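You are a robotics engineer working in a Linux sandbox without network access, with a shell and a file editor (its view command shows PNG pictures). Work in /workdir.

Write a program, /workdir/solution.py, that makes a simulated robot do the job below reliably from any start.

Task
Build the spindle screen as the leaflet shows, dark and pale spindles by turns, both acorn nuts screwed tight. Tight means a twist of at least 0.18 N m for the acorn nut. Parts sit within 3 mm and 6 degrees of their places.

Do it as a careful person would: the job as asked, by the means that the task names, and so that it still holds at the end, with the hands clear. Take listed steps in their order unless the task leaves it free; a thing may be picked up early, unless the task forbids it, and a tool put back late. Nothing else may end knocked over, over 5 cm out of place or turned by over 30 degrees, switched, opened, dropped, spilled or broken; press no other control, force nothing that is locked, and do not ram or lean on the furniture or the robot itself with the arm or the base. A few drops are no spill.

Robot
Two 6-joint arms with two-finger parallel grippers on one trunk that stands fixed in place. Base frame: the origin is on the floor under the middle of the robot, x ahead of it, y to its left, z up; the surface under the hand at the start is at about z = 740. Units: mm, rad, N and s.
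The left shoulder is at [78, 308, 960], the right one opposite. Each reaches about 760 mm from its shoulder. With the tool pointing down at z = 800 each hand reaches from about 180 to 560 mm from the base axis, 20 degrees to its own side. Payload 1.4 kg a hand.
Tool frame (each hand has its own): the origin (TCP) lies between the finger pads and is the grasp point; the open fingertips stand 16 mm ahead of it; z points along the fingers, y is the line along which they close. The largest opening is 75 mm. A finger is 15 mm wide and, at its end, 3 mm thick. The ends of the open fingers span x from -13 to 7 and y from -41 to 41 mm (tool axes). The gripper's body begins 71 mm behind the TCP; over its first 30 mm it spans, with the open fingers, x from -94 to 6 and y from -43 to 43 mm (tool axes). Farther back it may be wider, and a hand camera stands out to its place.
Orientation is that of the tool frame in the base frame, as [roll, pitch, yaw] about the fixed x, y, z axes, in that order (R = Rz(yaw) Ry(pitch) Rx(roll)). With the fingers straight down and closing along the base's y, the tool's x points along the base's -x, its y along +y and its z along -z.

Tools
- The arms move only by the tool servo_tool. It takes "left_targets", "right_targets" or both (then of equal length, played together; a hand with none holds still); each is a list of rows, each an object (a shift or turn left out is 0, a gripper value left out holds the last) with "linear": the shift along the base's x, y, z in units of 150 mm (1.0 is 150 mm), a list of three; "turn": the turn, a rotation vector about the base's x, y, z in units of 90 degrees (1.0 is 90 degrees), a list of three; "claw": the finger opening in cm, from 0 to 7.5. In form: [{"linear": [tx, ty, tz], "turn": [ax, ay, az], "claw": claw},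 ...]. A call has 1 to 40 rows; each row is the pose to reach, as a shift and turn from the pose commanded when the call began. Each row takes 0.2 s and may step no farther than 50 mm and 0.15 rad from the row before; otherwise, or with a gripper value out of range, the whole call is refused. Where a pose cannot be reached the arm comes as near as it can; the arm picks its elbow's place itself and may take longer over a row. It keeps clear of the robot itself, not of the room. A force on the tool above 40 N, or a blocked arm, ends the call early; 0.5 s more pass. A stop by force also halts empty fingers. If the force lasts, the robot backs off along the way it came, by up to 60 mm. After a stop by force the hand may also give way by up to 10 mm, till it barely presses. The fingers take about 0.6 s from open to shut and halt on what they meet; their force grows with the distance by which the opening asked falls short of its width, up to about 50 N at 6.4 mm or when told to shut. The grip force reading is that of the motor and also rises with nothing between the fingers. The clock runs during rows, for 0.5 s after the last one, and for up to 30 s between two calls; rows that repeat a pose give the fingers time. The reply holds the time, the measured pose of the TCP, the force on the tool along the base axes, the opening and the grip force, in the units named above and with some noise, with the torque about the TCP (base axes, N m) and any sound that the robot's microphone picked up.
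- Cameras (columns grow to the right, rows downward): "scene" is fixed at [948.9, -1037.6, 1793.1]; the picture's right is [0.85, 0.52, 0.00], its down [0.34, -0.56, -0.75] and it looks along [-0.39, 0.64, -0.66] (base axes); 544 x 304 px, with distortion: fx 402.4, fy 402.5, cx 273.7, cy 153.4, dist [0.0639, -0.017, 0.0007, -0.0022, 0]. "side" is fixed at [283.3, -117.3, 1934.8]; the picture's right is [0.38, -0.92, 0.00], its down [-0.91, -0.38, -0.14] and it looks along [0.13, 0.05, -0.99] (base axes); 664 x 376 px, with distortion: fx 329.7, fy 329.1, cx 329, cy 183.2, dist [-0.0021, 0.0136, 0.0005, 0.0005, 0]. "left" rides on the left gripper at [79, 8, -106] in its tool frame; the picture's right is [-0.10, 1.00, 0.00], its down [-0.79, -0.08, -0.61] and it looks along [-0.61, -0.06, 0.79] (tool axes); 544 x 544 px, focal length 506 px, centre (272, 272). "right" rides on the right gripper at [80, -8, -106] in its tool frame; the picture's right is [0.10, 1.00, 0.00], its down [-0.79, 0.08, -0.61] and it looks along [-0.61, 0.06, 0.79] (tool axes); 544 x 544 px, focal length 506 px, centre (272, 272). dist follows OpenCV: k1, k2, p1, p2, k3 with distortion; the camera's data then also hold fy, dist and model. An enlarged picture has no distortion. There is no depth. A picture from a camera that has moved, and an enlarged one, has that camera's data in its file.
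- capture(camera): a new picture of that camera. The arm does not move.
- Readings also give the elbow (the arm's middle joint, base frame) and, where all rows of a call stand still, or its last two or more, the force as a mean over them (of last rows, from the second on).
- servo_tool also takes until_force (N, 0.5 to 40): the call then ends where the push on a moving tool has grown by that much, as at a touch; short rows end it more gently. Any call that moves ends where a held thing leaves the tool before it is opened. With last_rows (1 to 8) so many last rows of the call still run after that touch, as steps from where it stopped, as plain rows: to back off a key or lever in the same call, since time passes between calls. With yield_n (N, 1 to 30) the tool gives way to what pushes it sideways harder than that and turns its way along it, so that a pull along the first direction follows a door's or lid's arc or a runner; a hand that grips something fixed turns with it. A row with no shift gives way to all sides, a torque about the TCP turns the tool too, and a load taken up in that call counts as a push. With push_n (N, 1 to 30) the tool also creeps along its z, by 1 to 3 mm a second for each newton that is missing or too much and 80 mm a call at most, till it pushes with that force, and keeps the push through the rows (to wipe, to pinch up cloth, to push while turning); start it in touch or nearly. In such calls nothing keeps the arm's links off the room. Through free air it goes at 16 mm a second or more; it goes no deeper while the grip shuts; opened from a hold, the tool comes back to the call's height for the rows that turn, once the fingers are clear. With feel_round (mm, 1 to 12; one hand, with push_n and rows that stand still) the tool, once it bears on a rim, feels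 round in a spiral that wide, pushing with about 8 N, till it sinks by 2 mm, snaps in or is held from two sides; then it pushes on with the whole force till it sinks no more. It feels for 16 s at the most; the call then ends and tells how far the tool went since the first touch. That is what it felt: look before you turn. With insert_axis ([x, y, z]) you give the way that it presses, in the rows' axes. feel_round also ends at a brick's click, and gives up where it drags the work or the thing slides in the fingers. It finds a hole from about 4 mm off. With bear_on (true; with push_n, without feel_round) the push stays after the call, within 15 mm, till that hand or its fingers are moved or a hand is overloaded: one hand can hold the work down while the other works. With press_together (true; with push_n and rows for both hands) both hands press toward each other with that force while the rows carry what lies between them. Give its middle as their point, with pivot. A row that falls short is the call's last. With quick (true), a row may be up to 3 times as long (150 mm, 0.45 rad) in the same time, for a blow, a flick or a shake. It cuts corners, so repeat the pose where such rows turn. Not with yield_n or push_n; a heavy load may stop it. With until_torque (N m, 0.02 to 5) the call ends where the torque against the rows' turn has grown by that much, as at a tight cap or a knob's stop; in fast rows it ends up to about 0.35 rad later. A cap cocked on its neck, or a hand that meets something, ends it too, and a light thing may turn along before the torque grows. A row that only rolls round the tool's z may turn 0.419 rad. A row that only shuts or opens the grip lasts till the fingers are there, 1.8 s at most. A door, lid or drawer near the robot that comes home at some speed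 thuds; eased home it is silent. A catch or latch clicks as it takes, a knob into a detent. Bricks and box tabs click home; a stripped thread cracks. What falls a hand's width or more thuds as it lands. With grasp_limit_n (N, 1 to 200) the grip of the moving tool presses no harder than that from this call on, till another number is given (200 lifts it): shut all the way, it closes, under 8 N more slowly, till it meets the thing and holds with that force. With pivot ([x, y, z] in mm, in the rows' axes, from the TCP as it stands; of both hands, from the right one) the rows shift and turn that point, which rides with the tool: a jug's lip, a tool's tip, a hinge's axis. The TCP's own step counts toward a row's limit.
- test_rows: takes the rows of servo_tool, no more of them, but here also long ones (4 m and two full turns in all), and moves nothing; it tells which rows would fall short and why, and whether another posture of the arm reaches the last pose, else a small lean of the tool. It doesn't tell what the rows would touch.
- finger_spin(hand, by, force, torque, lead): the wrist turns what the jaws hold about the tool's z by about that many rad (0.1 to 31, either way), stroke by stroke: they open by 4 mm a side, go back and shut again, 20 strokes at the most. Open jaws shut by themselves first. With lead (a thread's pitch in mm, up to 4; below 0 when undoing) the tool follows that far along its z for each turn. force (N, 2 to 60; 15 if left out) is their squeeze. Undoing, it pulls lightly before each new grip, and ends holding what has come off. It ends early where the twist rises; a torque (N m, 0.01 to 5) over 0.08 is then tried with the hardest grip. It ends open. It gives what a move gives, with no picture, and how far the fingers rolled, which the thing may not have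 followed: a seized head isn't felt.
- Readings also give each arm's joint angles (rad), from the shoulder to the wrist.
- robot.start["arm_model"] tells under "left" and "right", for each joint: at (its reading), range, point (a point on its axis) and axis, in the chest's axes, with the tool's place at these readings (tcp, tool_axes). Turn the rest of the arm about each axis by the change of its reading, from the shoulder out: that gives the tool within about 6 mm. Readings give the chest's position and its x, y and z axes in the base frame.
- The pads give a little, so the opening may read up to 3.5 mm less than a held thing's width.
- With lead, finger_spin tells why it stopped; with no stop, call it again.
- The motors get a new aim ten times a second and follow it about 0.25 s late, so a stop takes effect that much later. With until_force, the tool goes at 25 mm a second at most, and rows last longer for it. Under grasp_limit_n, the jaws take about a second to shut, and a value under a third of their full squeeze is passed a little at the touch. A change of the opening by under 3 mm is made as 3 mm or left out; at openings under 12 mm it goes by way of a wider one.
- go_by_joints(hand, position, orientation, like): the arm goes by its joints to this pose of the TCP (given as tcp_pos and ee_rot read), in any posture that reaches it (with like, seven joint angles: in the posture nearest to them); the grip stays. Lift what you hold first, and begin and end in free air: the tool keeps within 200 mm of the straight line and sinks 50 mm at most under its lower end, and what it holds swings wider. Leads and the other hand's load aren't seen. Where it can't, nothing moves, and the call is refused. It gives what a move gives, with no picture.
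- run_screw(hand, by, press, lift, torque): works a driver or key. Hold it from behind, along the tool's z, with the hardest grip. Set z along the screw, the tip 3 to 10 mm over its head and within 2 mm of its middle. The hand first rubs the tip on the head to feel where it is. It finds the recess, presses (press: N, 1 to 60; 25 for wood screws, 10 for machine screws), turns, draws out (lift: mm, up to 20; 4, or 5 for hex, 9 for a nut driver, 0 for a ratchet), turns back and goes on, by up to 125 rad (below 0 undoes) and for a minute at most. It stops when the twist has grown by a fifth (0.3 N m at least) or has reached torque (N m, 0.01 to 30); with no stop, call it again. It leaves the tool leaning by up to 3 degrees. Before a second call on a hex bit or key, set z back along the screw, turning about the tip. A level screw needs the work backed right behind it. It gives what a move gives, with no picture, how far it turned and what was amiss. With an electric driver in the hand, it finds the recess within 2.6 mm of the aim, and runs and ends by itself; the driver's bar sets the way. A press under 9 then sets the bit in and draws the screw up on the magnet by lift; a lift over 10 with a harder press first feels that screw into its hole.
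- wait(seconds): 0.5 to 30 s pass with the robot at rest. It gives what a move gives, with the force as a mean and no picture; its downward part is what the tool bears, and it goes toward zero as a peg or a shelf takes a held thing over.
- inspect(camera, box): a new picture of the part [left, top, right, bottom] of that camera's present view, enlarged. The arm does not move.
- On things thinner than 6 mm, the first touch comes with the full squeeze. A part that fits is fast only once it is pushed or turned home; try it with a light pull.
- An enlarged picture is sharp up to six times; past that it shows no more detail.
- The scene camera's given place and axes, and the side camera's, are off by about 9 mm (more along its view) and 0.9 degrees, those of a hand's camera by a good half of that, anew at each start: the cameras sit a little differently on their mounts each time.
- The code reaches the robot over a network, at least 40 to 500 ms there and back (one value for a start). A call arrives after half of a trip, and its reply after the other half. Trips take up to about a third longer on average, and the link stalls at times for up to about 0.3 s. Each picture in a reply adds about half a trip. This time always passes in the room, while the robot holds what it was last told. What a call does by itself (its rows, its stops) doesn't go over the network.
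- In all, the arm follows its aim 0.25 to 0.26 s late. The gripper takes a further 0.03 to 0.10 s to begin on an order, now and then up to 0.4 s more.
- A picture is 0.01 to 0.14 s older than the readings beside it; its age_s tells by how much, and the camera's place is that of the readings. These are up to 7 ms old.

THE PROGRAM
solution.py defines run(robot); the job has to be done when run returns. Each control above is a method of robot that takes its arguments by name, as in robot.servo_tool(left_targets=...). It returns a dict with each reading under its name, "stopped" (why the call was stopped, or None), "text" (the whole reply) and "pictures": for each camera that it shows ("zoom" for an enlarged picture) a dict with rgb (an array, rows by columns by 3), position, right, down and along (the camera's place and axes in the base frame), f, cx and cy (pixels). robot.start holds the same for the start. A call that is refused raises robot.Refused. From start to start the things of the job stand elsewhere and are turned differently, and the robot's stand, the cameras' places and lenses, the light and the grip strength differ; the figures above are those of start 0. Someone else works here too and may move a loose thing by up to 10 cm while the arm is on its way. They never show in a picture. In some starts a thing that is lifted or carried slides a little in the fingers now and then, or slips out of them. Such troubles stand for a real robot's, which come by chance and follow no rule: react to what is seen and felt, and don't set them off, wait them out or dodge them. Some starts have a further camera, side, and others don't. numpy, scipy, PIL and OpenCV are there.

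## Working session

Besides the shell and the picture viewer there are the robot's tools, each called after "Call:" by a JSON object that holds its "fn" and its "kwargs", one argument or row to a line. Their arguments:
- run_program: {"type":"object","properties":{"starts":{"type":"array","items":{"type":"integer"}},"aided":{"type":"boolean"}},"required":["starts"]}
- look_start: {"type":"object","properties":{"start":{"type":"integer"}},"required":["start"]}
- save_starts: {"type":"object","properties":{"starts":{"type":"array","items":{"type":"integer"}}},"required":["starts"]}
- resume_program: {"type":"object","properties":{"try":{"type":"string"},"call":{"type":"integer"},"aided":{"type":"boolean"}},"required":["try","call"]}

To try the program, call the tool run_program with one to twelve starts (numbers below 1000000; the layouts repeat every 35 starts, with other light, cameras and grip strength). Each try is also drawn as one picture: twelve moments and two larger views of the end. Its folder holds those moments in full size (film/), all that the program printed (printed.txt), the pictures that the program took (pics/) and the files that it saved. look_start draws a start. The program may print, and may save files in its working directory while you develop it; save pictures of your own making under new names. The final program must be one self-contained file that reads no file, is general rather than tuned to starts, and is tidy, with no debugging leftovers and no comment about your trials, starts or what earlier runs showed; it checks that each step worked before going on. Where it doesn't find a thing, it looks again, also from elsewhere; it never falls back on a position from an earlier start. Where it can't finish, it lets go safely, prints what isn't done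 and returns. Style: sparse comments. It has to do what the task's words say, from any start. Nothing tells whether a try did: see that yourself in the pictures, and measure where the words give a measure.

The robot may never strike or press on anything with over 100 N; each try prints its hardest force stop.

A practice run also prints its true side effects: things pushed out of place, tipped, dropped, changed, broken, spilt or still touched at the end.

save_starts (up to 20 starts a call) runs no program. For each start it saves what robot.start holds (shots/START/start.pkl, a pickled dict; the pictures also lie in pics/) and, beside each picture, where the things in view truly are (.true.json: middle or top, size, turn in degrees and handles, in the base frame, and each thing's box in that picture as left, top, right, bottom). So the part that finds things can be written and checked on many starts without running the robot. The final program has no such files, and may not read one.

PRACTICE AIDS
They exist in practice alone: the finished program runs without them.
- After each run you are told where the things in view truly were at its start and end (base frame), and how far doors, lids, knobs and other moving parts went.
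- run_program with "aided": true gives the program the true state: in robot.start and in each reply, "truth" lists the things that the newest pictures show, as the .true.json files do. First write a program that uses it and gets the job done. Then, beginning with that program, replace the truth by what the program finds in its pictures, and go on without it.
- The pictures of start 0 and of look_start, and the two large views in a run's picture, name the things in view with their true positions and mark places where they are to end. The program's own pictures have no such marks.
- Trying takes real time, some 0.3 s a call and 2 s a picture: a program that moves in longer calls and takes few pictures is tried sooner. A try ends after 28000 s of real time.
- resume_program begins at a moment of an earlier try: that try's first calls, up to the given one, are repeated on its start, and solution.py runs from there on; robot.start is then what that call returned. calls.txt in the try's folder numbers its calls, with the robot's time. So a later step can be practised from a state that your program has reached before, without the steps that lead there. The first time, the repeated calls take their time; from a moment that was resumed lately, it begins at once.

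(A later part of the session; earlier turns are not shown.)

```bash
cd /workdir; cat dev/src/1_base.py
```

```text
"""Builds the spindle screen.

One Kalman filter holds the poses of the parts and the errors of arms and cameras. Pictures
correct it by fitting the parts' outlines; every move is planned and checked against it.
"""
import itertools
from functools import partial

import cv2
import numpy as np
from numpy.linalg import inv, norm
from scipy.spatial import ConvexHull, cKDTree
from scipy.spatial.transform import Rotation

TABLE = 740.0
UP = np.array([0.0, 0.0, 1.0])
DEG = np.pi / 180

# Sizes of the kit, in mm. Each part's frame lies under its middle, with x along its length.
HOLES = 42.0 * np.arange(-3, 4)
ROD_X, ROD_TOP = 168.0, 207.0
PLINTH_TOP, RAIL_HEIGHT = 34.0, 22.0
LOWER_LEVEL, UPPER_LEVEL = 92.0, 172.0
THREAD_START, PITCH, NUT_HOME = 201.0, 1.25, UPPER_LEVEL + RAIL_HEIGHT
NUT_OPENING = 45.0
PIN, SPINDLE_LENGTH = 10.0, 78.0
SLOTS = [(x, -27.5) for x in (-75, -25, 25, 75)] + [(x, 27.5) for x in (-50, 0, 50)]
SPINDLE_END = [(2.4, 0), (4, 3), (4, 10), (7.5, 10), (7.5, 14), (5, 17.5)]
SPINDLE_HALF = {
    "dark": SPINDLE_END + [(5.6, 23), (7.5, 27), (5.1, 29.6), (9.1, 34), (9.8, 39)],
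    "pale": SPINDLE_END + [(8, 21), (9, 26), (7.7, 30.8), (4.8, 35), (8, 37), (8, 39)],
}
ROD_PROFILE = [(5, PLINTH_TOP), (5, 191), (4, 193), (4, 205.5), (3, ROD_TOP)]
NUT_PROFILE = [(10.5, 0), (12.4, 2), (13.1, 5), (13.5, 14), (10.6, 24.5), (5, 30), (0.3, 35.6)]


class Trouble(Exception):
    """A step that could not be done, and the part that should be looked at again."""

    def __init__(self, message, suspect=None):
        super().__init__(message)
        self.suspect = suspect


# ---------------------------------------------------------------- geometry

def unit(v):
    return v / (norm(v, axis=-1, keepdims=True) + 1e-12)


def rot(vector):
    return cv2.Rodrigues(np.array(vector, float))[0]


def rotvec(R):
    return Rotation.from_matrix(R).as_rotvec()


def pose(p=(0, 0, 0), R=np.eye(3)):
    T = np.eye(4)
    T[:3, :3], T[:3, 3] = R, p
    return T


def flat(x, y, yaw, z=TABLE):
    return pose((x, y, z), rot(yaw * UP))


def raised(T, height):
    return pose(height * UP) @ T


def apply(T, X):
    return np.asarray(X, float) @ T[..., :3, :3].swapaxes(-1, -2) + (T[:3, 3] if T.ndim == 2 else T[:, None, :3, 3])


def difference(A, B):
    """The shift and the turn that take pose A to pose B."""
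    return np.r_[B[:3, 3] - A[:3, 3], rotvec(B[:3, :3] @ A[:3, :3].T)]


def shifted(T, change):
    return pose(T[:3, 3] + change[:3], rot(change[3:]) @ T[:3, :3])


def way(A, B):
    change = difference(A, B)
    return max(norm(change[:3]), 200 * norm(change[3:]))


def between(A, B, count):
    change = difference(A, B)
    return [shifted(A, change * (k + 1) / count) for k in range(count)]


def line(A, B, step=20.0):
    return between(A, B, int(way(A, B) / step) + 1)


def backed(T, distance):
    return T @ pose((0, 0, -distance))


def wrap(angle, period=2 * np.pi):
    return (angle + period / 2) % period - period / 2


def yaw_of(T):
    return np.arctan2(T[1, 0], T[0, 0])


def tilt_of(T):
    return np.arccos(np.clip(T[2, 2], -1, 1))


def tool_pose(p, heading, lean):
    """Fingers down and the camera looking along heading; lean swings the fingers that way."""
    return pose(p, rot(heading * UP) @ rot((0, -lean, 0)) @ np.diag([-1.0, 1.0, -1.0]))


def corners(lo, hi):
    return np.array(list(itertools.product(*zip(lo, hi))), float)


# A shape gives its outline from an eye as points, directions and outward normals, tells which
# points it hides, how far points are from it, and stands in for itself as a cloud of balls.

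class Hull:
    def __init__(self, points, lines=()):
        self.points, self.lines = np.array(points, float), lines
        planes = ConvexHull(self.points).equations
        self.planes = planes[np.unique(planes.round(4), axis=0, return_index=True)[1]]

    def outline(self, eye, step):
        found = []
        for a, b, first, last, count in self.lines:
            a, b = self.points[a], self.points[b]
            X = a + np.linspace(first, last, count)[:, None] * (b - a)
            D = np.tile(unit(b - a), (count, 1))
            N = unit(np.cross(D, X - eye))
            found.append((X, D, N * np.sign(N @ (a - self.points.mean(0)))[:, None]))
        return found

    def heights(self, X):
        return X @ self.planes[:, :3].T + self.planes[:, 3]

    def distance(self, X):
        return self.heights(X).max(-1)

    def hides(self, X, eye, skin=0.05):
        a, b = self.heights(X) + skin, self.heights(eye) + skin
        t = a / np.where(np.abs(a - b) < 1e-9, 1e-9, a - b)
        enter, leave = np.where(a > 0, t, 0).max(1), np.where(b > 0, t, 1).min(1)
        return (enter < leave) & ~((a > 0) & (b > 0)).any(1)


class Box(Hull):
    def __init__(self, lo, hi, bevel=0.0):
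        super().__init__(corners(lo, hi))
        self.lo, self.hi, self.bevel = np.array(lo, float), np.array(hi, float), bevel

    def outline(self, eye, step):
        lo, hi, found = self.lo + self.bevel, self.hi - self.bevel, []
        for a, sb, sc in itertools.product(range(3), (-1, 1), (-1, 1)):
            b, c = (a + 1) % 3, (a + 2) % 3
            p = np.zeros(3)
            p[b], p[c] = (hi if sb > 0 else lo)[b], (hi if sc > 0 else lo)[c]
            faces = int(sb * (eye[b] - p[b]) > 0) + int(sc * (eye[c] - p[c]) > 0)
            if faces == 1 or (faces == 2 and not self.bevel):
                t = np.arange(lo[a] + step / 2, hi[a], step)
                D = np.tile(np.eye(3)[a], (len(t), 1))
                X = p + t[:, None] * D
                N = unit(np.cross(D, X - eye))
                N *= np.sign(N[:, b] * sb + N[:, c] * sc + 1e-9)[:, None]
                found.append((X + self.bevel * N, D, N))
        return found

    def hides(self, X, eye):
        return super().hides(X, eye, 0.3 * self.bevel + 0.05)

    def balls(self):
        x, y = (np.linspace(a, b, int((b - a) / 14) + 2) for a, b in zip(self.lo[:2], self.hi[:2]))
        return np.array([(a, b, self.hi[2], 0) for a in x for b in y])


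class Rim:
    def __init__(self, at, radius):
        self.at, self.radius = np.array(at, float), radius

    def outline(self, eye, step):
        if eye[2] - self.at[2] < 0.2 * norm(eye - self.at) or step > 2.5 * self.radius:
            return []
        a = np.arange(16) * np.pi / 8
        N = np.c_[np.cos(a), np.sin(a), 0 * a]
        return [(self.at + self.radius * N, np.cross(UP, N), N)]


class Lathe:
    def __init__(self, profile, at=(0, 0, 0)):
        self.r, self.z = np.array(profile, float).T
        self.at = np.array(at, float)
        self.levels = np.unique(np.r_[np.arange(self.z[0], self.z[-1]), self.z])
        self.radii = np.maximum(*(np.interp(self.levels + d, self.z, self.r) for d in (-1e-3, 1e-3)))
        self.points = self.at + np.array([(r * np.cos(a), r * np.sin(a), z)
                                          for r, z in profile for a in np.arange(8) * np.pi / 4])

    def outline(self, eye, step):
        e = eye - self.at
        r, z = np.r_[0, self.r, 0], np.r_[self.z[0], self.z, self.z[-1]]
        dr, dz = np.diff(r), np.diff(z)
        length = np.hypot(dr, dz) + 1e-9
        nr, nz = dz / length, -dr / length
        # Each cone face is in view within this angle of the eye's bearing.
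        cosine = (nr * r[:-1] - nz * (e[2] - z[:-1])) / (np.maximum(nr, 1e-6) * (np.hypot(*e[:2]) + 1e-9))
        span = np.arccos(np.clip(cosine, -1, 1))
        rows = []
        for k in range(len(dr)):
            if abs(cosine[k]) < 1 and length[k] > 0.8:
                n = int(np.ceil(length[k] / (step if length[k] > 30 else 0.5 * step)))
                rows += [(r[k] + t * dr[k], z[k] + t * dz[k], span[k], nr[k], nz[k], 0)
                         for t in (np.arange(n) + 0.5) / n]
            if k and dr[k - 1] * dz[k] > dz[k - 1] * dr[k]:
                n = int(abs(span[k] - span[k - 1]) * r[k] / (0.5 * step) + 0.5)
                rows += [(r[k], z[k], span[k - 1] + t * (span[k] - span[k - 1]), nr[k] + nr[k - 1], nz[k] + nz[k - 1], 1)
                         for t in (np.arange(n) + 0.5) / max(n, 1)]
        if not rows:
            return []
        r, z, span, nr, nz, ring = np.tile(rows, (2, 1)).T
        bearing = np.arctan2(e[1], e[0]) + span * np.repeat([1, -1], len(rows))
        c, s = np.cos(bearing), np.sin(bearing)
        X = np.c_[r * c, r * s, z] + self.at
        D = np.where(ring[:, None] > 0, np.c_[-s, c, 0 * c], np.c_[-nz * c, -nz * s, nr])
        N = unit(np.cross(D, X - eye))
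        N *= np.sign((N * np.c_[nr * c, nr * s, nz]).sum(1))[:, None]
        beside = X + 0.5 * N
        free = ~self.hides(beside + 100 * unit(beside - eye), eye)
        return [(X[free], D[free], N[free])]

    def distance(self, X):
        X = X - self.at
        beyond = np.maximum(self.z[0] - X[..., 2], X[..., 2] - self.z[-1])
        return np.maximum(np.hypot(X[..., 0], X[..., 1]) - np.interp(X[..., 2], self.levels, self.radii), beyond)

    def hides(self, X, eye):
        P, d = X - self.at, eye - X
        t = np.clip(-(P[:, :2] * d[:, :2]).sum(1) / ((d[:, :2] ** 2).sum(1) + 1e-9), 0, 1)
        nearest = P + t[:, None] * d
        gap = np.hypot(nearest[:, 0], nearest[:, 1])
        hidden = gap < np.interp(nearest[:, 2], self.levels, self.radii, 0, 0)
        k = np.flatnonzero((gap < self.r.max()) & ~hidden)
        P, d = P[k], d[k]
        t = (self.levels - P[:, 2:]) / np.where(np.abs(d[:, 2:]) < 1e-6, 1e-6, d[:, 2:])
        inside = np.hypot(P[:, :1] + t * d[:, :1], P[:, 1:2] + t * d[:, 1:2]) < self.radii
        hidden[k] = (inside & (t > 0) & (t < 1)).any(1)
        return hidden

    def balls(self):
        z = np.arange(self.z[-1] - 3, self.z[0], -6.0)
        return np.c_[self.at + np.outer(z, UP), np.interp(z, self.levels, self.radii)]


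# ---------------------------------------------------------------- what is known, and how well

class Belief:
    """Joint Gaussian over small errors of all frames."""

    def __init__(self):
        self.frames, self.P = [], np.zeros((0, 0))

    def add(self, frame, count):
        self.frames.append(frame)
        self.P = np.pad(self.P, (0, count))
        return np.arange(len(self.P) - count, len(self.P))

    def nudge(self, delta):
        for frame in self.frames:
            if delta[frame.slots].any():
                frame.nudge(delta[frame.slots])

    def posterior(self, information):
        P = np.linalg.solve(np.eye(len(self.P)) + self.P @ information, self.P)
        return (P + P.T) / 2

    def save(self):
        return self.P.copy(), [dict(vars(frame)) for frame in self.frames]

    def restore(self, saved):
        self.P = saved[0].copy()
        for frame, values in zip(self.frames, saved[1]):
            vars(frame).update(values)


def spread(across, up, tilt, turn):
    """Standard deviations of a pose, from mm and degrees."""
    return np.array([across, across, up, tilt * DEG, tilt * DEG, turn * DEG])


class Frame:
    def __init__(self, belief, parent, T, sd):
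        self.belief, self.slots = belief, belief.add(self, len(sd))
        self.place(parent, T, sd)

    def place(self, parent, T, sd):
        self.parent, self.T = parent, T
        self.belief.P[self.slots], self.belief.P[:, self.slots] = 0, 0
        self.loosen(sd)

    def attach(self, parent):
        """Hands the frame to a new parent as it stands, with what is known of it."""
        A = self.twists() - (0 if parent is None else parent.twists())
        self.parent, self.T = parent, self.world() if parent is None else inv(parent.world()) @ self.world()
        J = np.eye(len(self.belief.P))
        J[self.slots] = np.linalg.solve(self.own_twists(), A)
        self.belief.P = J @ self.belief.P @ J.T

    def loosen(self, sd):
        self.belief.P[self.slots, self.slots] += np.square(sd)

    def nudge(self, delta):
        self.T = self.T @ pose(delta[:3], rot(delta[3:]))

    def world(self):
        return self.T if self.parent is None else self.parent.world() @ self.T

    def own_twists(self):
        W = self.world()
        axes = W[:3, :3].T
        return np.block([[axes, 0 * axes], [np.cross(W[:3, 3], axes), axes]]).T

    def twists(self):
        """How each error moves this frame: a point X goes by v + w x X, with (v, w) a column."""
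        A = np.zeros((6, len(self.belief.P))) if self.parent is None else self.parent.twists()
        A[:, self.slots] = self.own_twists()
        return A

    def doubt(self, other, point):
        """Largest standard deviation of one of this frame's points, relative to another frame."""
        A = self.twists() - other.twists()
        A = A[:3] + np.cross(A[3:].T, apply(self.world(), point)).T
        return np.sqrt(np.linalg.eigvalsh(A @ self.belief.P @ A.T)[-1])


class Body(Frame):
    def __init__(self, belief, name, solids, rims=(), patches=()):
        super().__init__(belief, None, pose(), np.zeros(6))
        self.name, self.solids, self.rims, self.patches = name, solids, list(rims), patches
        self.known = False
        self.points = np.vstack([solid.points for solid in solids])
        self.balls = np.vstack([solid.balls() for solid in solids if not type(solid) is Hull] or [np.zeros((0, 4))])

    def put(self, parent, T, sd):
        self.place(parent, T, sd)
        self.known = True

    def present(self):
        return self.known and (not isinstance(self.parent, Body) or self.parent.present())

    def root(self):
        return self.parent.root() if isinstance(self.parent, Body) else self

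    def at(self, *point):
        return apply(self.world(), point or (0, 0, 0))

    def cloud(self, T=None):
        return np.c_[apply(self.world() if T is None else T, self.balls[:, :3]), self.balls[:, 3]]


class Trunk:
    """The robot's platform and shoulders."""

    def __init__(self, front):
        self.platform = Box((-300, -432, 795), (front, 432, 859))
        self.solids = [self.platform] + [Lathe([(42, 859), (42, 1010)], (60, y, 0)) for y in (-300, 300)]
        rim = [(front, y) for y in range(-432, 433, 9)] + [(x, y) for x in range(0, front, 9) for y in (-432, 432)]
        self.cloud = np.array([(x, y, z, 0) for x, y in rim for z in (795, 859)] +
                              [(60, y, z, 42) for y in (-300, 300) for z in range(870, 1000, 20)], float)


# With a margin for what the cameras don't know of its place, and as the robot's own guard has it.
TRUNK, GUARD = Trunk(170), Trunk(162)


def make_plinth(belief):
    solids = [Box((-200, -50, 0), (200, 50, 20), 4), Box((-190, -26, 20), (190, 26, PLINTH_TOP))]
    rods = [Lathe(ROD_PROFILE, (x, 0, 0)) for x in (-ROD_X, ROD_X)]
    return Body(belief, "plinth", solids + rods, [Rim((x, 0, PLINTH_TOP), 4.2) for x in HOLES],
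                [("red", np.vstack([solid.points for solid in solids]))])


def make_rail(belief, inlaid):
    rims = [Rim((x, 0, RAIL_HEIGHT), 5.9 if inlaid else 5.7) for x in (-ROD_X, ROD_X)]
    if inlaid:
        bar, slab = Box((-185, -13, 0), (185, 13, 13)), Box((-190, -17, 13), (190, 17, RAIL_HEIGHT))
        inlay = corners((-145, -10, RAIL_HEIGHT), (145, 10, RAIL_HEIGHT))
        return Body(belief, "inlaid rail", [slab, bar], rims,
                    [("red", np.vstack([bar.points, slab.points])), ("bright", inlay)])
    bar = Box((-185, -13, 0), (185, 13, RAIL_HEIGHT))
    rims += [Rim((x, 0, RAIL_HEIGHT), 4.5) for x in HOLES]
    return Body(belief, "pierced rail", [bar], rims, [("red", bar.points)])


def make_rack(belief, shade):
    block = Box((-98, -50, 0), (98, 50, 20))
    return Body(belief, shade + " rack", [block], [], [("yellow", block.points)])


def make_spindle(belief, shade):
    half = SPINDLE_HALF[shade]
    profile = half + [(r, SPINDLE_LENGTH - z) for r, z in half[-2::-1]]
    return Body(belief, shade + " spindle", [Lathe(profile)])


def make_nut(belief):
    acorn = Lathe(NUT_PROFILE)
    return Body(belief, "nut", [acorn], [], [("yellow", acorn.points)])
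```

```bash
cd /workdir; cat dev/src/2_arm.py dev/src/4_world.py
```

```text
# ---------------------------------------------------------------- arms

# From each joint to the next, the joints' axes and their ranges.
LINKS = np.array([(0, 0, 0), (20, 0, 0), (0, 0, 264), (-60, 0, 245), (0, 0, 74), (0, 0, 0), (44, 0, 166.4)])
AXES = np.eye(3)[[2, 1, 1, 1, 0, 2]]
LOWEST = np.array([-2.5, -1.53, 0.03, -1.536, -1.53, -2.06])
HIGHEST = np.array([2.5, 2.05, 3.04, 1.536, 1.53, 2.06])

# One finger, with y counted from its pad, and the edges of it that the hand's camera sees.
FINGER = np.array([(6.19, 0, 16), (6.65, 2.74, 16.94), (6.64, 7.65, -11.1), (6.6, 24.59, -51.69),
                   (-17.03, 0, 2.18), (-4.4, 0, 16), (-57.28, 2.75, -42.03), (6.19, 0, -58), (-70, 0, -58),
                   (-70, 25, -58), (6.6, 25, -58), (-4.4, 2.74, 16.5)])
FINGER_EDGES = [(1, 2, 0.15, 0.85, 8), (2, 3, 0.1, 0.7, 12), (0, 1, 0.3, 0.7, 2), (5, 4, 0.3, 0.8, 3), (4, 6, 0.1, 0.9, 12)]
PALM = Box((-94, -46, -101), (7, 46, -57))
HAND_BALLS = np.array([(-44, 0, z, 33) for z in (-115, -140, -166)] + [(x, 0, -116, 12) for x in range(0, 71, 14)])


class Joints(Frame):
    """The arm's chain; its errors are offsets of the joints and their give under gravity."""

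    def __init__(self, belief, base):
        super().__init__(belief, base, pose(), DEG * np.array([0.3, 0.5, 0.7, 3, 0.7, 1.5, 0.04, 0.08, 0.2, 0.25]))
        self.errors = DEG * np.array([0, 0, 0, 0, 0, 0, 0.04, 0.1, 0.4, 0.5])
        self.q, self.load = np.zeros(6), 0.0

    @staticmethod
    def chain(q):
        """The six joints' frames and the tool's, along the first axis."""
        turns = Rotation.from_rotvec((q[..., None] * AXES).reshape(-1, 3)).as_matrix()
        frames = np.tile(np.eye(4), q.shape[:-1] + (7, 1, 1))
        frames[..., :3, 3], frames[..., :6, :3, :3] = LINKS, turns.reshape(q.shape + (3, 3))
        return np.array(list(itertools.accumulate(np.moveaxis(frames, -3, 0), np.matmul)))

    @staticmethod
    def solve(T):
        """Joint angles for tool poses, how many mm of stretch are to spare, and balls round the links."""
        R = T[..., :3, :3]
        wrist = T[..., :3, 3] - R @ LINKS[6]
        swing = np.arctan2(wrist[..., 1], wrist[..., 0])
        c, s = np.cos(swing)[..., None], np.sin(swing)[..., None]
        radial, across = c * R[..., 0, :] + s * R[..., 1, :], c * R[..., 1, :] - s * R[..., 0, :]
        pitch = np.arctan2(radial[..., 2], R[..., 2, 2]) % (2 * np.pi)
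        r = np.hypot(wrist[..., 0], wrist[..., 1]) - LINKS[1, 0] - LINKS[4, 2] * np.sin(pitch)
        z = wrist[..., 2] - LINKS[4, 2] * np.cos(pitch)
        upper, fore = LINKS[2, 2], norm(LINKS[3])
        bend = np.arccos(np.clip((r * r + z * z - upper ** 2 - fore ** 2) / (2 * upper * fore), -1, 1))
        shoulder = np.arctan2(r, z) - np.arctan2(fore * np.sin(bend), upper + fore * np.cos(bend))
        elbow = bend - np.arctan2(LINKS[3, 0], LINKS[3, 2])
        q = np.stack([swing, shoulder, elbow, pitch - shoulder - elbow, -np.arcsin(np.clip(across[..., 2], -1, 1)),
                      np.arctan2(across[..., 0], across[..., 1])], -1)
        top = upper * np.stack([np.sin(shoulder), np.cos(shoulder)])
        end = np.stack([r, z])
        motor = end + LINKS[4, 2] * np.stack([np.sin(pitch), np.cos(pitch)]) - 62 * np.stack([np.cos(pitch), -np.sin(pitch)])
        spots = [t * top for t in (0.2, 0.4, 0.6, 0.8)] + [top + t * (end - top) for t in np.linspace(0, 1, 7)] + [motor]
        out, up = np.moveaxis(np.array(spots), 0, -1)
        out = out + LINKS[1, 0]
        return q, upper + fore - np.hypot(r, z), np.stack([out * c, out * s, up, np.full_like(up, 40)], -1)

    def error_map(self, q):
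        F = self.chain(q)
        p = F[:, :3, 3]
        weights = [(1, (p[1] + p[2]) / 2, 12), (2, (p[2] + p[3]) / 2, 12), (3, p[4], 4),
                   (5, apply(F[6], (-45, 0, -100)), 10), (5, p[6], self.load)]
        M = np.eye(6, 10)
        for j in range(1, 5):
            moment = sum(np.cross(at - p[j], -newtons * UP) for link, at, newtons in weights if link >= j)
            M[j, 5 + j] = moment @ F[j, :3, :3] @ AXES[j] / 1000
        return M

    def nudge(self, delta):
        self.errors = self.errors + delta
        self.T = self.chain(self.q + self.map @ self.errors)[6]

    def follow(self, q):
        self.q, self.map = q, self.error_map(q)
        self.nudge(0)

    def own_twists(self):
        F = self.parent.world() @ self.chain(self.q + self.map @ self.errors)[:6]
        axes = np.einsum("jab,jb->ja", F[:, :3, :3], AXES)
        return np.c_[np.cross(F[:, :3, 3], axes), axes].T @ self.map


class Arm(Frame):
    """The true tool frame. Its own error is what the chain's model misses; that fades as it moves."""

    WANDER = spread(0.5, 0.5, 0.12, 0.15)

    def __init__(self, belief, name, start):
        self.name, self.side = name, 1 if name == "left" else -1
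        points = np.array(start["arm_model"][name]["point"]) + start["chest position"]
        self.foot = pose((points[0, 0], points[0, 1], points[1, 2]))
        self.base = Frame(belief, None, self.foot, [15, 4, 6, 0.2 * DEG, 0.8 * DEG, 0.2 * DEG])
        self.joints = Joints(belief, self.base)
        super().__init__(belief, self.joints, pose(), self.WANDER)
        self.reading, self.opening, self.held = None, None, None
        self.note(start)
        self.command, self.lag = self.reading, np.zeros(6)
        self.mount = inv(self.reading) @ camera_pose(start["pictures"][name])
        self.camera = Frame(belief, self, self.mount, spread(4, 4, 0.5, 0.5))
        self.balls = np.vstack([HAND_BALLS, np.r_[apply(self.mount, (0, 0, -14)), 18]])

    def note(self, reply):
        opening = reply[self.name + "_opening"]
        if opening != self.opening:
            self.opening, self.fingers = opening, fingers_at(opening)
        self.force, self.twist = np.array(reply[self.name + "_wrist_force"]), reply[self.name + "_moment"][2]
        self.read(pose(reply[self.name + "_tcp_pos"], Rotation.from_euler("xyz", reply[self.name + "_ee_rot"]).as_matrix()))

    def read(self, T):
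        if self.reading is not None:
            keep = np.exp(-way(self.reading, T) / 25)
            self.T = pose(keep * self.T[:3, 3], rot(keep * rotvec(self.T[:3, :3])))
            self.belief.P[self.slots] *= keep
            self.belief.P[:, self.slots] *= keep
            self.loosen(self.WANDER * np.sqrt(1 - keep ** 2))
        self.reading = T
        self.joints.follow(Joints.solve(inv(self.foot) @ T)[0])

    def reading_for(self, T):
        """What the readings say when the tool is truly at T."""
        q = self.posture(T @ inv(self.T))
        errors = self.joints.error_map(q.reshape(-1, 6).mean(0)) @ self.joints.errors
        return self.foot @ Joints.chain(q - errors)[6]

    def reach(self, T):
        """About how many mm the poses lie inside the arm's reach, and the links' balls there."""
        q, spare, balls = Joints.solve(inv(self.base.T) @ T)
        q = q - self.joints.map @ self.joints.errors
        balls[..., :3] = apply(self.base.T, balls[..., :3])
        return np.minimum(spare - 4, 200 * np.minimum(q - LOWEST, HIGHEST - q).min(-1)), balls

    def posture(self, T):
        return Joints.solve(inv(self.base.T) @ T)[0]

    def sweep(self, a, b):
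        """Tool poses along a straight way through joint space."""
        probes = self.base.T @ Joints.chain(np.linspace(a, b, 5))[6]
        count = int(max(map(way, probes, probes[1:])) / 5) + 2
        return list(self.base.T @ Joints.chain(np.linspace(a, b, count)[1:])[6])

    def bearing(self, p):
        return np.arctan2(p[1] - self.foot[1, 3], p[0] - self.foot[0, 3])

    def hand_balls(self, poses):
        return np.dstack([apply(poses, self.balls[:, :3]), np.tile(self.balls[:, 3], (len(poses), 1))])

    def link_balls(self):
        return np.vstack([self.reach(self.world())[1], self.hand_balls(self.world()[None])[0]])

    def cloud(self):
        ends = np.vstack([PALM.points] + [finger.points for finger in self.fingers])
        return np.vstack([self.link_balls(), np.c_[apply(self.world(), ends), np.full(len(ends), 20)]])


def fingers_at(opening):
    """Each finger as two convex pieces, tip and root."""
    pieces = []
    for side in (1, -1):
        points = (FINGER + (0, opening / 2, 0)) * (1, side, 1)
        knee = np.array([(-29, side * opening / 2, -11.1), (-29, side * (opening / 2 + 7.65), -11.1),
                         (6.19, side * opening / 2, -11.1), points[2]])
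        pieces += [Hull(np.vstack([points[[0, 1, 4, 5, 11]], knee])), Hull(np.vstack([points[[3, 6, 7, 8, 9, 10]], knee]))]
    return pieces


def camera_pose(picture):
    u, _, v = np.linalg.svd(np.array([picture["right"], picture["down"], picture["along"]], float).T)
    return pose(picture["position"], u @ v)


class World(Vision):
    """The kit's parts, and how pictures find and follow them."""

    STANDING = spread(40, 0.05, 0.03, 10)
    SEATED = spread(0.25, 0.3, 1.0, 0)

    def __init__(self, start):
        belief = Belief()
        arms = [Arm(belief, name, start) for name in ("left", "right")]
        self.cameras = {name: Frame(belief, None, camera_pose(picture), spread(8, 14, 0.8, 0.8))
                        for name, picture in start["pictures"].items() if name in ("scene", "side")}
        self.plinth, self.pierced, self.inlaid = make_plinth(belief), make_rail(belief, False), make_rail(belief, True)
        self.racks = {shade: make_rack(belief, shade) for shade in SPINDLE_HALF}
        self.nuts = [make_nut(belief) for _ in range(2)]
        self.loose = [self.plinth, self.inlaid, self.pierced, *self.racks.values(), *self.nuts]
        self.spindles = []
        for (shade, rack), (x, y) in itertools.product(self.racks.items(), SLOTS):
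            self.spindles.append(make_spindle(belief, shade))
            self.spindles[-1].put(rack, pose((x, y, PIN)), self.SEATED)
        super().__init__(belief, arms, self.loose + self.spindles)
        self.bare = np.zeros(Grid.SHAPE, bool)

    def riders(self, body):
        return [other for other in self.bodies if other.parent is body and other.known]

    def family(self, body):
        return [body] + [kin for rider in self.riders(body) for kin in self.family(rider)]

    def pooled(self, match, body):
        """The match of a body together with all that stands on it, and how many points that rests on."""
        rows = np.array([match[kin] for kin in self.family(body) if kin in match] + [(0, 1e-6)])
        return np.average(rows[:, 0], weights=np.minimum(rows[:, 1], 60)), rows[:, 1].sum()

    def calibrate_camera(self, arm, view):
        """Places a hand's camera by the fingers that it sees."""
        hulls = [Hull((FINGER + (0, arm.opening / 2, 0)) * (1, side, 1), FINGER_EDGES) for side in (1, -1)]
        fingers = Body(self.belief, "fingers", hulls)
        fingers.put(arm, pose(), np.zeros(6))
        saved = self.belief.save()
        if self.fit(view, [fingers], screened=False)[0].get(fingers, (0,))[0] < self.GOOD:
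            self.belief.restore(saved)
            return False
        return True

    def study(self, view):
        """Updates the belief from a picture. Gives, for each body in view, whether it was there."""
        belief = self.belief
        for body in self.bodies:
            if body.present():
                body.loosen(spread(0.05, 0, 0, 0.02) if body.parent is None else
                            spread(0.15, 0.15, 0.2, 0.1) if body.parent in self.arms else spread(0.02, 0.02, 0.1, 0))
        saved = belief.save()
        match, surprise = self.fit(view, self.bodies)
        poor = [body for body, (merit, _) in match.items() if merit < self.GOOD]
        if not poor and surprise < 45:
            return dict.fromkeys(match, True)
        belief.restore(saved)
        if surprise >= 45:
            for body in match:
                body.loosen(spread(3, 0, 0, 0.7) if body.parent is None else
                            spread(1.5, 1.5, 2, 1) if body.parent in self.arms else spread(0.2, 1, 1.5, 0))
            if view.camera.parent is not None:
                view.camera.parent.loosen(2 * Arm.WANDER)
        gone = [body for body in self.loose + self.spindles if body.parent is None and body.known
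                and self.pooled(match, body)[0] < self.GOOD and self.pooled(match, body)[1] > 1]
        rest = [body for body in match if body not in poor and body.root() not in gone]
        there = dict.fromkeys(match, False)
        there.update(self.verdicts(self.fit(view, rest)[0]))
        for body in gone:
            if self.pooled(match, body)[1] >= 12:
                there.update(self.refit(view, body, spread(4, 0, 0, 1.2)) or self.find(view, body, body.T))
        for body in poor:
            if body.parent is None:
                there[body] |= body not in gone
            elif not there[body] and (body.root() not in gone or there.get(body.root())):
                there.update(self.refit(view, body, spread(4, 5, 8, 3) if body.parent in self.arms else spread(0.3, 3, 2, 0)))
        for rack in self.racks.values():
            seen = [there[spindle] for spindle in self.riders(rack) if spindle in there]
            if there.get(rack) and len(seen) > 2 and np.mean(seen) < 0.5:
                there.update(self.find(view, rack, rack.T))
        return there

    def verdicts(self, match):
        return {body: merit >= self.GOOD for body, (merit, _) in match.items()}

    def refit(self, view, body, sd):
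        saved = self.belief.save()
        body.loosen(sd)
        match = self.fit(view, self.family(body))[0]
        if self.pooled(match, body)[0] >= self.GOOD + 0.15:
            return {**self.verdicts(match), body: True}
        self.belief.restore(saved)
        return {}

    def table_top(self, colours=None):
        """The table's outline, as far as it has been seen."""
        bare = np.uint8(self.bare if colours is None else self.bare | colours["table"])
        _, labels, stats, _ = cv2.connectedComponentsWithStats(cv2.morphologyEx(bare, cv2.MORPH_OPEN, np.ones((15, 15))))
        area = np.r_[0, stats[1:, cv2.CC_STAT_AREA]]
        cells = np.argwhere((area > 0.15 * area.max())[labels])
        return Grid.fill(np.zeros(Grid.SHAPE, np.uint8), cells) > 0 if len(cells) else bare > 0

    def find(self, view, body, near=None):
        """Looks for a standing body, anywhere or around its last place. Gives what was then matched."""
        saved, best = self.belief.save(), (self.GOOD + 0.08, None, {})
        body.known = False
        colours = self.colours(view)
        merit, T, sd = self.search(view, colours, body, self.table_top(colours), near)
        is_rack = body in self.racks.values()
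        if is_rack and merit > 0.6 and near is None and all(len(self.riders(rack)) == 7 for rack in self.racks.values()):
            body = self.racks[self.shade_at(view, colours, T)]
        if merit > (0.6 if near is None else 0.45) and sd[0] < 15 and not body.known:
            for turn in (0, np.pi) if is_rack or self.riders(body) else (0,):
                self.belief.restore(saved)
                body.put(None, T @ flat(0, 0, turn, 0), self.STANDING)
                B = np.linalg.solve(body.own_twists(), body.twists() - view.camera.twists())[[0, 1, 5]]
                start = self.belief.posterior(B.T / sd ** 2 @ B)
                match = self.fit(view, self.family(body), start)[0]
                if body in match and match[body][0] >= self.GOOD:
                    worth = 0.5 * match[body][0] + 0.5 * np.mean([m for m, _ in match.values()])
                    worth += 0.03 * np.cos(yaw_of(body.T) - yaw_of(saved[1][self.belief.frames.index(body)]["T"]))
                    if worth > best[0]:
                        best = worth, self.belief.save(), self.verdicts(match)
        self.belief.restore(best[1] or saved)
        return best[2]

    def shade_at(self, view, colours, T):
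        """A rack with dark spindles shows patches of dark brown."""
        cells = Grid.cover([apply(T, corners((-95, -47, 0), (95, 47, 0)))])
        level = view.tints(Grid.points(self.LEVEL))[2]
        dark = colours["red"] & (level < 0.6 * np.median(level[cells & colours["yellow"]]))
        return "dark" if dark[cells].mean() > 0.05 else "pale"

    def explore(self, view):
        """Studies a picture, and searches all of it for the parts that are still missing."""
        there = self.study(view)
        for body in self.loose + list(self.racks.values()):
            if not body.known:
                there.update(self.find(view, body))
        self.bare |= self.colours(view)["table"]
        return there
```

```bash
cd /workdir; cat dev/src/3_vision.py
```

```text
# ---------------------------------------------------------------- pictures

class View:
    """A picture together with the frame of the camera that took it."""

    def __init__(self, name, picture, camera):
        self.name, self.camera, self.rgb = name, camera, picture["rgb"]
        self.f, self.centre = picture["f"], np.array([picture["cx"], picture["cy"]])
        self.size = np.array(self.rgb.shape[1::-1])
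        self.light = cv2.GaussianBlur((self.rgb.astype(np.float32) / 255) ** 2.2, (0, 0), 0.7)
        self.maps, self.colours = {}, None

    def eye(self):
        return self.camera.world()[:3, 3]

    def project(self, X):
        C = apply(inv(self.camera.world()), X)
        depth = np.maximum(C[..., 2], 1e-3)
        return C[..., :2] / depth[..., None] * self.f + self.centre, depth

    def covers(self, X, border=4):
        u, depth = self.project(X)
        return (depth > 20) & (u > border).all(-1) & (u < self.size - border).all(-1)

    def flow(self, X):
        """Pixel motion of points for a twist of their body."""
        u, depth = self.project(X)
        J = np.concatenate([np.tile(self.f * np.eye(2), (len(X), 1, 1)), (self.centre - u)[:, :, None]], 2)
        J = J / depth[:, None, None] @ self.camera.world()[:3, :3].T
        return np.concatenate([J, np.cross(X[:, None], J)], 2)

    def edges(self, u, normal, width):
        """Offset along the normal to the likeliest edge near each pixel, and that edge's strength."""
        reach = int(2 * width.max() + 1)
        k = np.arange(-reach - 0.5, reach + 0.75, 0.5)
        line = 0
        for aside in (-1.2, 0, 1.2):
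            xy = (u - 0.5 + aside * normal[:, ::-1] * (-1, 1))[:, None] + k[:, None] * normal[:, None]
            line = line + cv2.remap(self.light, xy.astype(np.float32), None, cv2.INTER_CUBIC,
                                    borderMode=cv2.BORDER_REPLICATE) / 3
        level = 1.8 * (np.maximum(line, 0).mean((1, 2)) + 0.004) ** 0.55
        G, k = contrast(line[:, 2:] - line[:, :-2]) / level[:, None], k[1:-1]
        peak = np.zeros(G.shape, bool)
        peak[:, 1:-1] = (G[:, 1:-1] >= G[:, 2:]) & (G[:, 1:-1] > G[:, :-2])
        merit = peak * G / (G + 0.02) * np.exp(-0.5 * (k / width[:, None]) ** 2)
        i, j = np.arange(len(u)), np.clip(merit.argmax(1), 1, len(k) - 2)
        a, b, c = G[i, j - 1], G[i, j], G[i, j + 1]
        return k[j] + 0.5 * np.clip(0.5 * (a - c) / (a - 2 * b + c - 1e-9), -1, 1), peak[i, j] * b

    def edge_maps(self, blur):
        """For eight directions, how much each pixel looks like an edge across that direction."""
        if blur not in self.maps:
            image = cv2.GaussianBlur(self.light, (0, 0), 0.8) ** 0.35
            gx, gy = (cv2.Sobel(image, cv2.CV_32F, a, 1 - a) / 8 for a in (1, 0))
            G = np.array([contrast(float(np.cos(a)) * gx + float(np.sin(a)) * gy) for a in np.arange(8) * np.pi / 8])
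            G = G / (G + 0.02)
            self.maps[blur] = np.array([np.pad(cv2.GaussianBlur(g, (0, 0), blur), 1) for g in G - 0.8 * np.roll(G, 4, 0)])
        return self.maps[blur]

    def tints(self, X):
        """Log red/green, log green/blue and brightness where a grid of points shows."""
        image = cv2.GaussianBlur(self.rgb.astype(np.float32), (0, 0), 0.7) + 4
        u = np.clip(self.project(X)[0] - 0.5, -9, 9999).astype(np.float32)
        r, g, b = cv2.split(cv2.remap(image, u, None, cv2.INTER_LINEAR, borderMode=cv2.BORDER_REPLICATE))
        return np.log(r / g), np.log(g / b), g


def contrast(change):
    grey = change.mean(-1)
    return np.sqrt(grey ** 2 + 6 * ((change - grey[..., None]) ** 2).mean(-1))


class Grid:
    """Cells over the table top, as seen from above."""

    CELL = 3.0
    ORIGIN = np.array([90.0, -720.0])
    SHAPE = (270, 480)

    @classmethod
    def points(cls, height):
        xy = np.moveaxis(np.indices(cls.SHAPE), 0, -1) * cls.CELL + cls.ORIGIN
        return np.dstack([xy, np.full(cls.SHAPE, TABLE + height)])

    @classmethod
    def cells(cls, X):
        return np.round((X[..., :2] - cls.ORIGIN) / cls.CELL).astype(int)

    @staticmethod
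    def fill(image, cells, value=1):
        return cv2.fillConvexPoly(image, cv2.convexHull(np.int32(cells[:, ::-1])), value)

    @classmethod
    def cover(cls, shapes):
        mask = np.zeros(cls.SHAPE, np.uint8)
        for points in shapes:
            cls.fill(mask, cls.cells(points))
        return mask > 0

    @classmethod
    def distance(cls, mask):
        return cls.CELL * np.minimum(cv2.distanceTransform(np.uint8(mask == 0), cv2.DIST_L2, 5), 999)

    @classmethod
    def grown(cls, mask, mm):
        return cls.distance(mask) <= mm

    @classmethod
    def read(cls, image, X):
        return image[tuple(np.moveaxis(np.clip(cls.cells(X), 0, np.subtract(cls.SHAPE, 1)), -1, 0))]


class Vision:
    GOOD = 0.42
    LEVEL = 11.0

    def __init__(self, belief, arms, bodies):
        self.belief, self.arms, self.bodies = belief, arms, bodies
        self.random = np.random.default_rng(0)
        self.table_tint = {}

    def hidden(self, view, X, bodies=()):
        eye = view.eye()
        hidden = TRUNK.platform.hides(X, eye)
        for frame, solids in [(b, b.solids) for b in bodies] + [(a, a.fingers + [PALM]) for a in self.arms]:
            back = inv(frame.world())
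            local, local_eye = apply(back, X), apply(back, eye)
            for solid in solids:
                hidden |= solid.hides(local, local_eye)
        depth = norm(X - eye, axis=1)
        ray = (X - eye) / depth[:, None]
        for arm in self.arms:
            for ball in arm.link_balls() if view.camera.parent is not arm else ():
                along = ray @ (ball[:3] - eye)
                hidden |= (along > 0) & (along < depth) & (((ball[:3] - eye) ** 2).sum() - along ** 2 < (ball[3] + 8) ** 2)
        return hidden

    def outlines(self, view, bodies, screened=True):
        """For each body in view: points of its outline in its own frame, and their normals in the picture."""
        eye, rows, near = view.eye(), [], []
        for body in self.bodies if screened else bodies:
            W = body.world()
            if not body.present() or not view.covers(apply(W, np.vstack([body.points, body.balls[:, :3]])), -150).any():
                continue
            near.append(body)
            step = np.clip(10 * norm(W[:3, 3] - eye) / view.f, 3, 14)
            for shape in body.solids + body.rims if body in bodies else ():
                for X, D, N in shape.outline(apply(inv(W), eye), step):
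                    rows.append(np.c_[X, apply(W, X), D @ W[:3, :3].T, N @ W[:3, :3].T, np.full(len(X), len(near) - 1)])
        rows = np.vstack(rows + [np.zeros((0, 13))])
        rows = rows[view.covers(rows[:, 3:6])]
        if screened and len(rows):
            X = rows[:, 3:6]
            rows = rows[~self.hidden(view, X + 0.4 * rows[:, 9:12] + 0.5 * unit(eye - X), near)]
        along = view.project(rows[:, 3:6] + 0.1 * rows[:, 6:9])[0] - view.project(rows[:, 3:6])[0]
        normal = unit(along[:, ::-1] * (1, -1))
        return {body: (rows[k, :3], normal[k]) for i, body in enumerate(near) if (k := rows[:, 12] == i).sum() >= 6}

    def align(self, view, outlines, P):
        """Random search over the few ways in which these outlines may be far off, as P has it."""
        X = np.vstack([apply(body.world(), local) for body, (local, _) in outlines.items()])
        normal = np.vstack([n for _, n in outlines.values()])
        owner = np.repeat(np.arange(len(outlines)), [len(n) for _, n in outlines.values()])
        k = self.random.permutation(len(X))[:300]
        A = np.array([body.twists() - view.camera.twists() for body in outlines])
        G = (view.flow(X[k]) @ A[owner[k]]).reshape(2 * len(k), -1)
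        variance, modes = np.linalg.eigh(G @ P @ G.T) if len(k) < 60 else self.main_modes(G, P)
        keep = np.flatnonzero(variance > 1.8 ** 2 * len(k))[::-1][:6]
        if not len(keep):
            return np.zeros(len(P)), P
        modes, size = modes[:, keep], np.sqrt(variance[keep])
        pixels = size / np.sqrt(len(k))
        u = view.project(X[k])[0]
        direction = np.round(np.arctan2(normal[k, 1], normal[k, 0]) / (np.pi / 8)).astype(int) % 8
        z = 1.3 * self.random.normal(size=(int(np.clip(30 * np.prod(pixels / 1.5), 300, 9000)), len(keep)))
        for blur, stride in ((3.0, 3.0), (3.0, 2.0), (1.2, 1.2), (1.2, 0.6), (1.2, 0.0)):
            v = np.clip(u + (z @ (modes * size).T).reshape(len(z), -1, 2) + 1, 0, view.size + 1).astype(int)
            merit = view.edge_maps(blur)[direction, v[..., 1], v[..., 0]].mean(1) - 0.002 * (z * z).sum(1)
            best = z[np.argsort(-merit)[:25]]
            z = np.vstack([best, np.repeat(best, 40, 0) + self.random.normal(size=(1000, len(keep))) * stride / pixels])
        gain = P @ G.T @ modes / size
        return gain @ best[0], P - gain * (1 - (1.5 / pixels) ** 2) @ gain.T

    @staticmethod
    def main_modes(G, P):
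        Q, R = np.linalg.qr(G)
        variance, modes = np.linalg.eigh(R @ P @ R.T)
        return variance, Q @ modes

    def fit(self, view, bodies, first_guess=None, screened=True):
        """Fits the bodies' outlines to the picture. Gives each one's match, and the surprise in it."""
        belief = self.belief
        moved, P = np.zeros(len(belief.P)), belief.P if first_guess is None else first_guess
        outlines = self.outlines(view, bodies, screened)
        standing = [body for body in outlines if not any(body.parent is arm for arm in self.arms)]
        for group in [standing, standing] + [[body] for body in outlines]:
            if any(self.blur(view, body, outlines[body][0], P) > 3 for body in group if body in outlines):
                delta, narrowed = self.align(view, {body: outlines[body] for body in group if body in outlines}, P)
                belief.nudge(delta)
                moved = moved + delta
                P = narrowed + (0.02 * P if group is standing else 0)
                if group is standing:
                    outlines = self.outlines(view, bodies, screened)
        match, surprise = {}, 0.0
        for k, width in enumerate((4, 3, 2.2, 1.6, 1.2, 1, 1)):
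            if k in (0, 4):
                outlines = self.outlines(view, bodies, screened)
            information, pull, match = np.zeros(P.shape), np.zeros(len(P)), {}
            for body, (local, normal) in outlines.items():
                X, A = apply(body.world(), local), body.twists() - view.camera.twists()
                u, depth = view.project(X)
                rough = np.hypot(0.8, 0.12 * view.f / depth)
                offset, strength = view.edges(u, normal, np.hypot(width, 0.5 * rough))
                weight = strength / (strength + 0.02) / (1 + (offset / (0.55 * width)) ** 2) / rough ** 2
                weight *= min(1.0, 80 / len(X)) / width
                H = np.einsum("ni,nij->nj", normal, view.flow(X))
                normal_matrix = H.T @ (weight[:, None] * H)
                information += A.T @ normal_matrix @ A
                pull += A.T @ (H.T @ (weight * offset) + normal_matrix @ A @ moved)
                match[body] = np.mean((np.abs(offset) < rough) * np.clip(strength / 0.015 - 0.4, 0, 1)), len(X)
            P = belief.posterior(information)
            belief.nudge(P @ pull - moved)
            moved = P @ pull
            surprise = moved @ (pull - information @ moved)
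        belief.P = P
        return match, surprise

    @staticmethod
    def blur(view, body, local, P):
        H = view.flow(apply(body.world(), local[::4])).reshape(-1, 6)
        A = body.twists() - view.camera.twists()
        return np.sqrt(2 * np.mean((H @ (A @ P @ A.T) * H).sum(1)))

    def colours(self, view):
        """What each cell of the table looks like, as masks."""
        if view.colours is None or way(view.colours[0], view.camera.world()) > 2:
            view.colours = view.camera.world(), self.classify(view)
        return view.colours[1]

    def classify(self, view):
        X = Grid.points(self.LEVEL)
        seen = view.covers(X, 1)
        seen[seen] = ~self.hidden(view, X[seen])
        a, b, level = view.tints(X)
        if view.name not in self.table_tint:
            k = seen & (X[..., 0] > 250) & (level > 45)
            counts, *bins = np.histogram2d(a[k], b[k], 70, [(-0.7, 0.7)] * 2)
            i, j = np.unravel_index(cv2.GaussianBlur(counts, (0, 0), 1).argmax(), counts.shape)
            k &= np.hypot(a - bins[0][i] - 0.01, b - bins[1][j] - 0.01) < 0.06
            self.table_tint[view.name] = [np.median(c[k]) for c in (a, b, level)]
        a0, b0, level0 = self.table_tint[view.name]
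        a, b = a - a0, b - b0
        table = seen & (np.abs(a + b) < 0.2) & (np.abs(a - b) < 0.2)
        red = seen & (a > 0.36) & (a > 0.2 + 0.42 * b)
        yellow = seen & ~red & (b > 0.42) & (a > 0.15)
        bright = seen & ~(table | red | yellow) & (level > 0.65 * level0)
        return {"table": table, "red": red, "yellow": yellow, "bright": bright}

    def shadow(self, view, X):
        """Where points seem to lie on the level that the search looks at."""
        eye = view.eye()
        return eye + (X - eye) * ((TABLE + self.LEVEL - eye[2]) / np.minimum(X[:, 2] - eye[2], -20))[:, None]

    def search(self, view, colours, body, top, near=None):
        """Best place of a standing body by colour: its merit, its pose, and how sure that is."""
        X = Grid.points(0)
        allowed = Grid.grown(top, 6) if near is None else norm(X - near[:3, 3], axis=2) < 135
        taken = Grid.cover(self.shadow(view, apply(other.world(), solid.points))
                           for other in self.bodies if other is not body and other.present() for solid in other.solids)
        taken = Grid.grown(taken, 3) & ~colours["table"]
        free = ~taken & Grid.grown(top, 25)
        red, yellow, bright = (np.float32(colours[name] & free) for name in ("red", "yellow", "bright"))
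        table, seen = np.float32(colours["table"]), np.float32(sum(colours.values()) > 0)
        likeness = {"red": red - 0.5 * yellow - 0.5 * bright, "yellow": yellow + 0.3 * red - 0.3 * bright,
                    "bright": bright - 0.5 * (red + yellow)}
        layers = [likeness[name] - table - 0.5 * seen * ~free for name, _ in body.patches]
        layers.append(table - red - yellow + 0.5 * seen * ~free * (1 - table))
        hits = np.argwhere((likeness[body.patches[0][0]] > 0.5) & Grid.grown(allowed, np.abs(body.points).max()))
        if len(hits) < 12:
            return 0.0, pose(), np.zeros(3)
        half = int(np.hypot(*body.points[:, :2].max(0)) / Grid.CELL) + 18
        lo, hi = np.maximum(hits.min(0) - half // 2, 0), hits.max(0) + half // 2
        crop = np.s_[lo[0]:hi[0], lo[1]:hi[1]]
        middle = X[tuple(np.median(hits, 0).astype(int))][:2] if near is None else near[:2, 3]
        round_body = isinstance(body.solids[0], Lathe)
        yaws = np.arange(0, 180, 2.5) * DEG if near is None else yaw_of(near) + np.arange(-45, 46, 2.5) * DEG
        yaws = yaws[:1] if round_body else yaws
        merits = []
        for yaw in yaws:
            stencil = np.zeros((2 * half + 1,) * 2, np.uint8)
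            for k, (_, points) in enumerate(body.patches):
                shape = self.shadow(view, apply(flat(*middle, yaw), points))[:, :2] - middle
                Grid.fill(stencil, np.round(shape / Grid.CELL) + half, k + 1)
            core = stencil * ~Grid.grown(stencil == 0, 4)
            parts = [core == k + 1 for k in range(len(body.patches))] + [Grid.grown(stencil, 14) & ~Grid.grown(stencil, 4)]
            shares = [0.55 / len(body.patches)] * len(body.patches) + [0.45]
            merit = 0
            for layer, part, share in zip(layers, parts, shares):
                fits, shown = (cv2.filter2D(np.float32(image[crop]), -1, np.float32(part / max(part.sum(), 1)),
                                            borderType=cv2.BORDER_CONSTANT) for image in (layer, seen))
                merit = merit + share * fits * (0.7 / np.maximum(shown, 0.35) + 0.3)
            merits.append(merit)
        merits = np.where(allowed[crop], merits, -1)
        k, i, j = np.nonzero(merits >= merits.max() - 0.015)
        close = np.c_[X[crop][i, j, :2], yaws[k]]
        best = close[merits[k, i, j].argmax()]
        T = flat(*best)
        off = np.c_[(close[:, :2] - best[:2]) @ T[:2, :2], wrap(close[:, 2] - best[2], np.pi)]
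        off = off[np.hypot(off[:, 0], off[:, 1]) < np.abs(body.points).max()]
        return merits.max(), T, np.hypot(np.sqrt((off ** 2).mean(0)), (4, 4, 1.5 * DEG))
```

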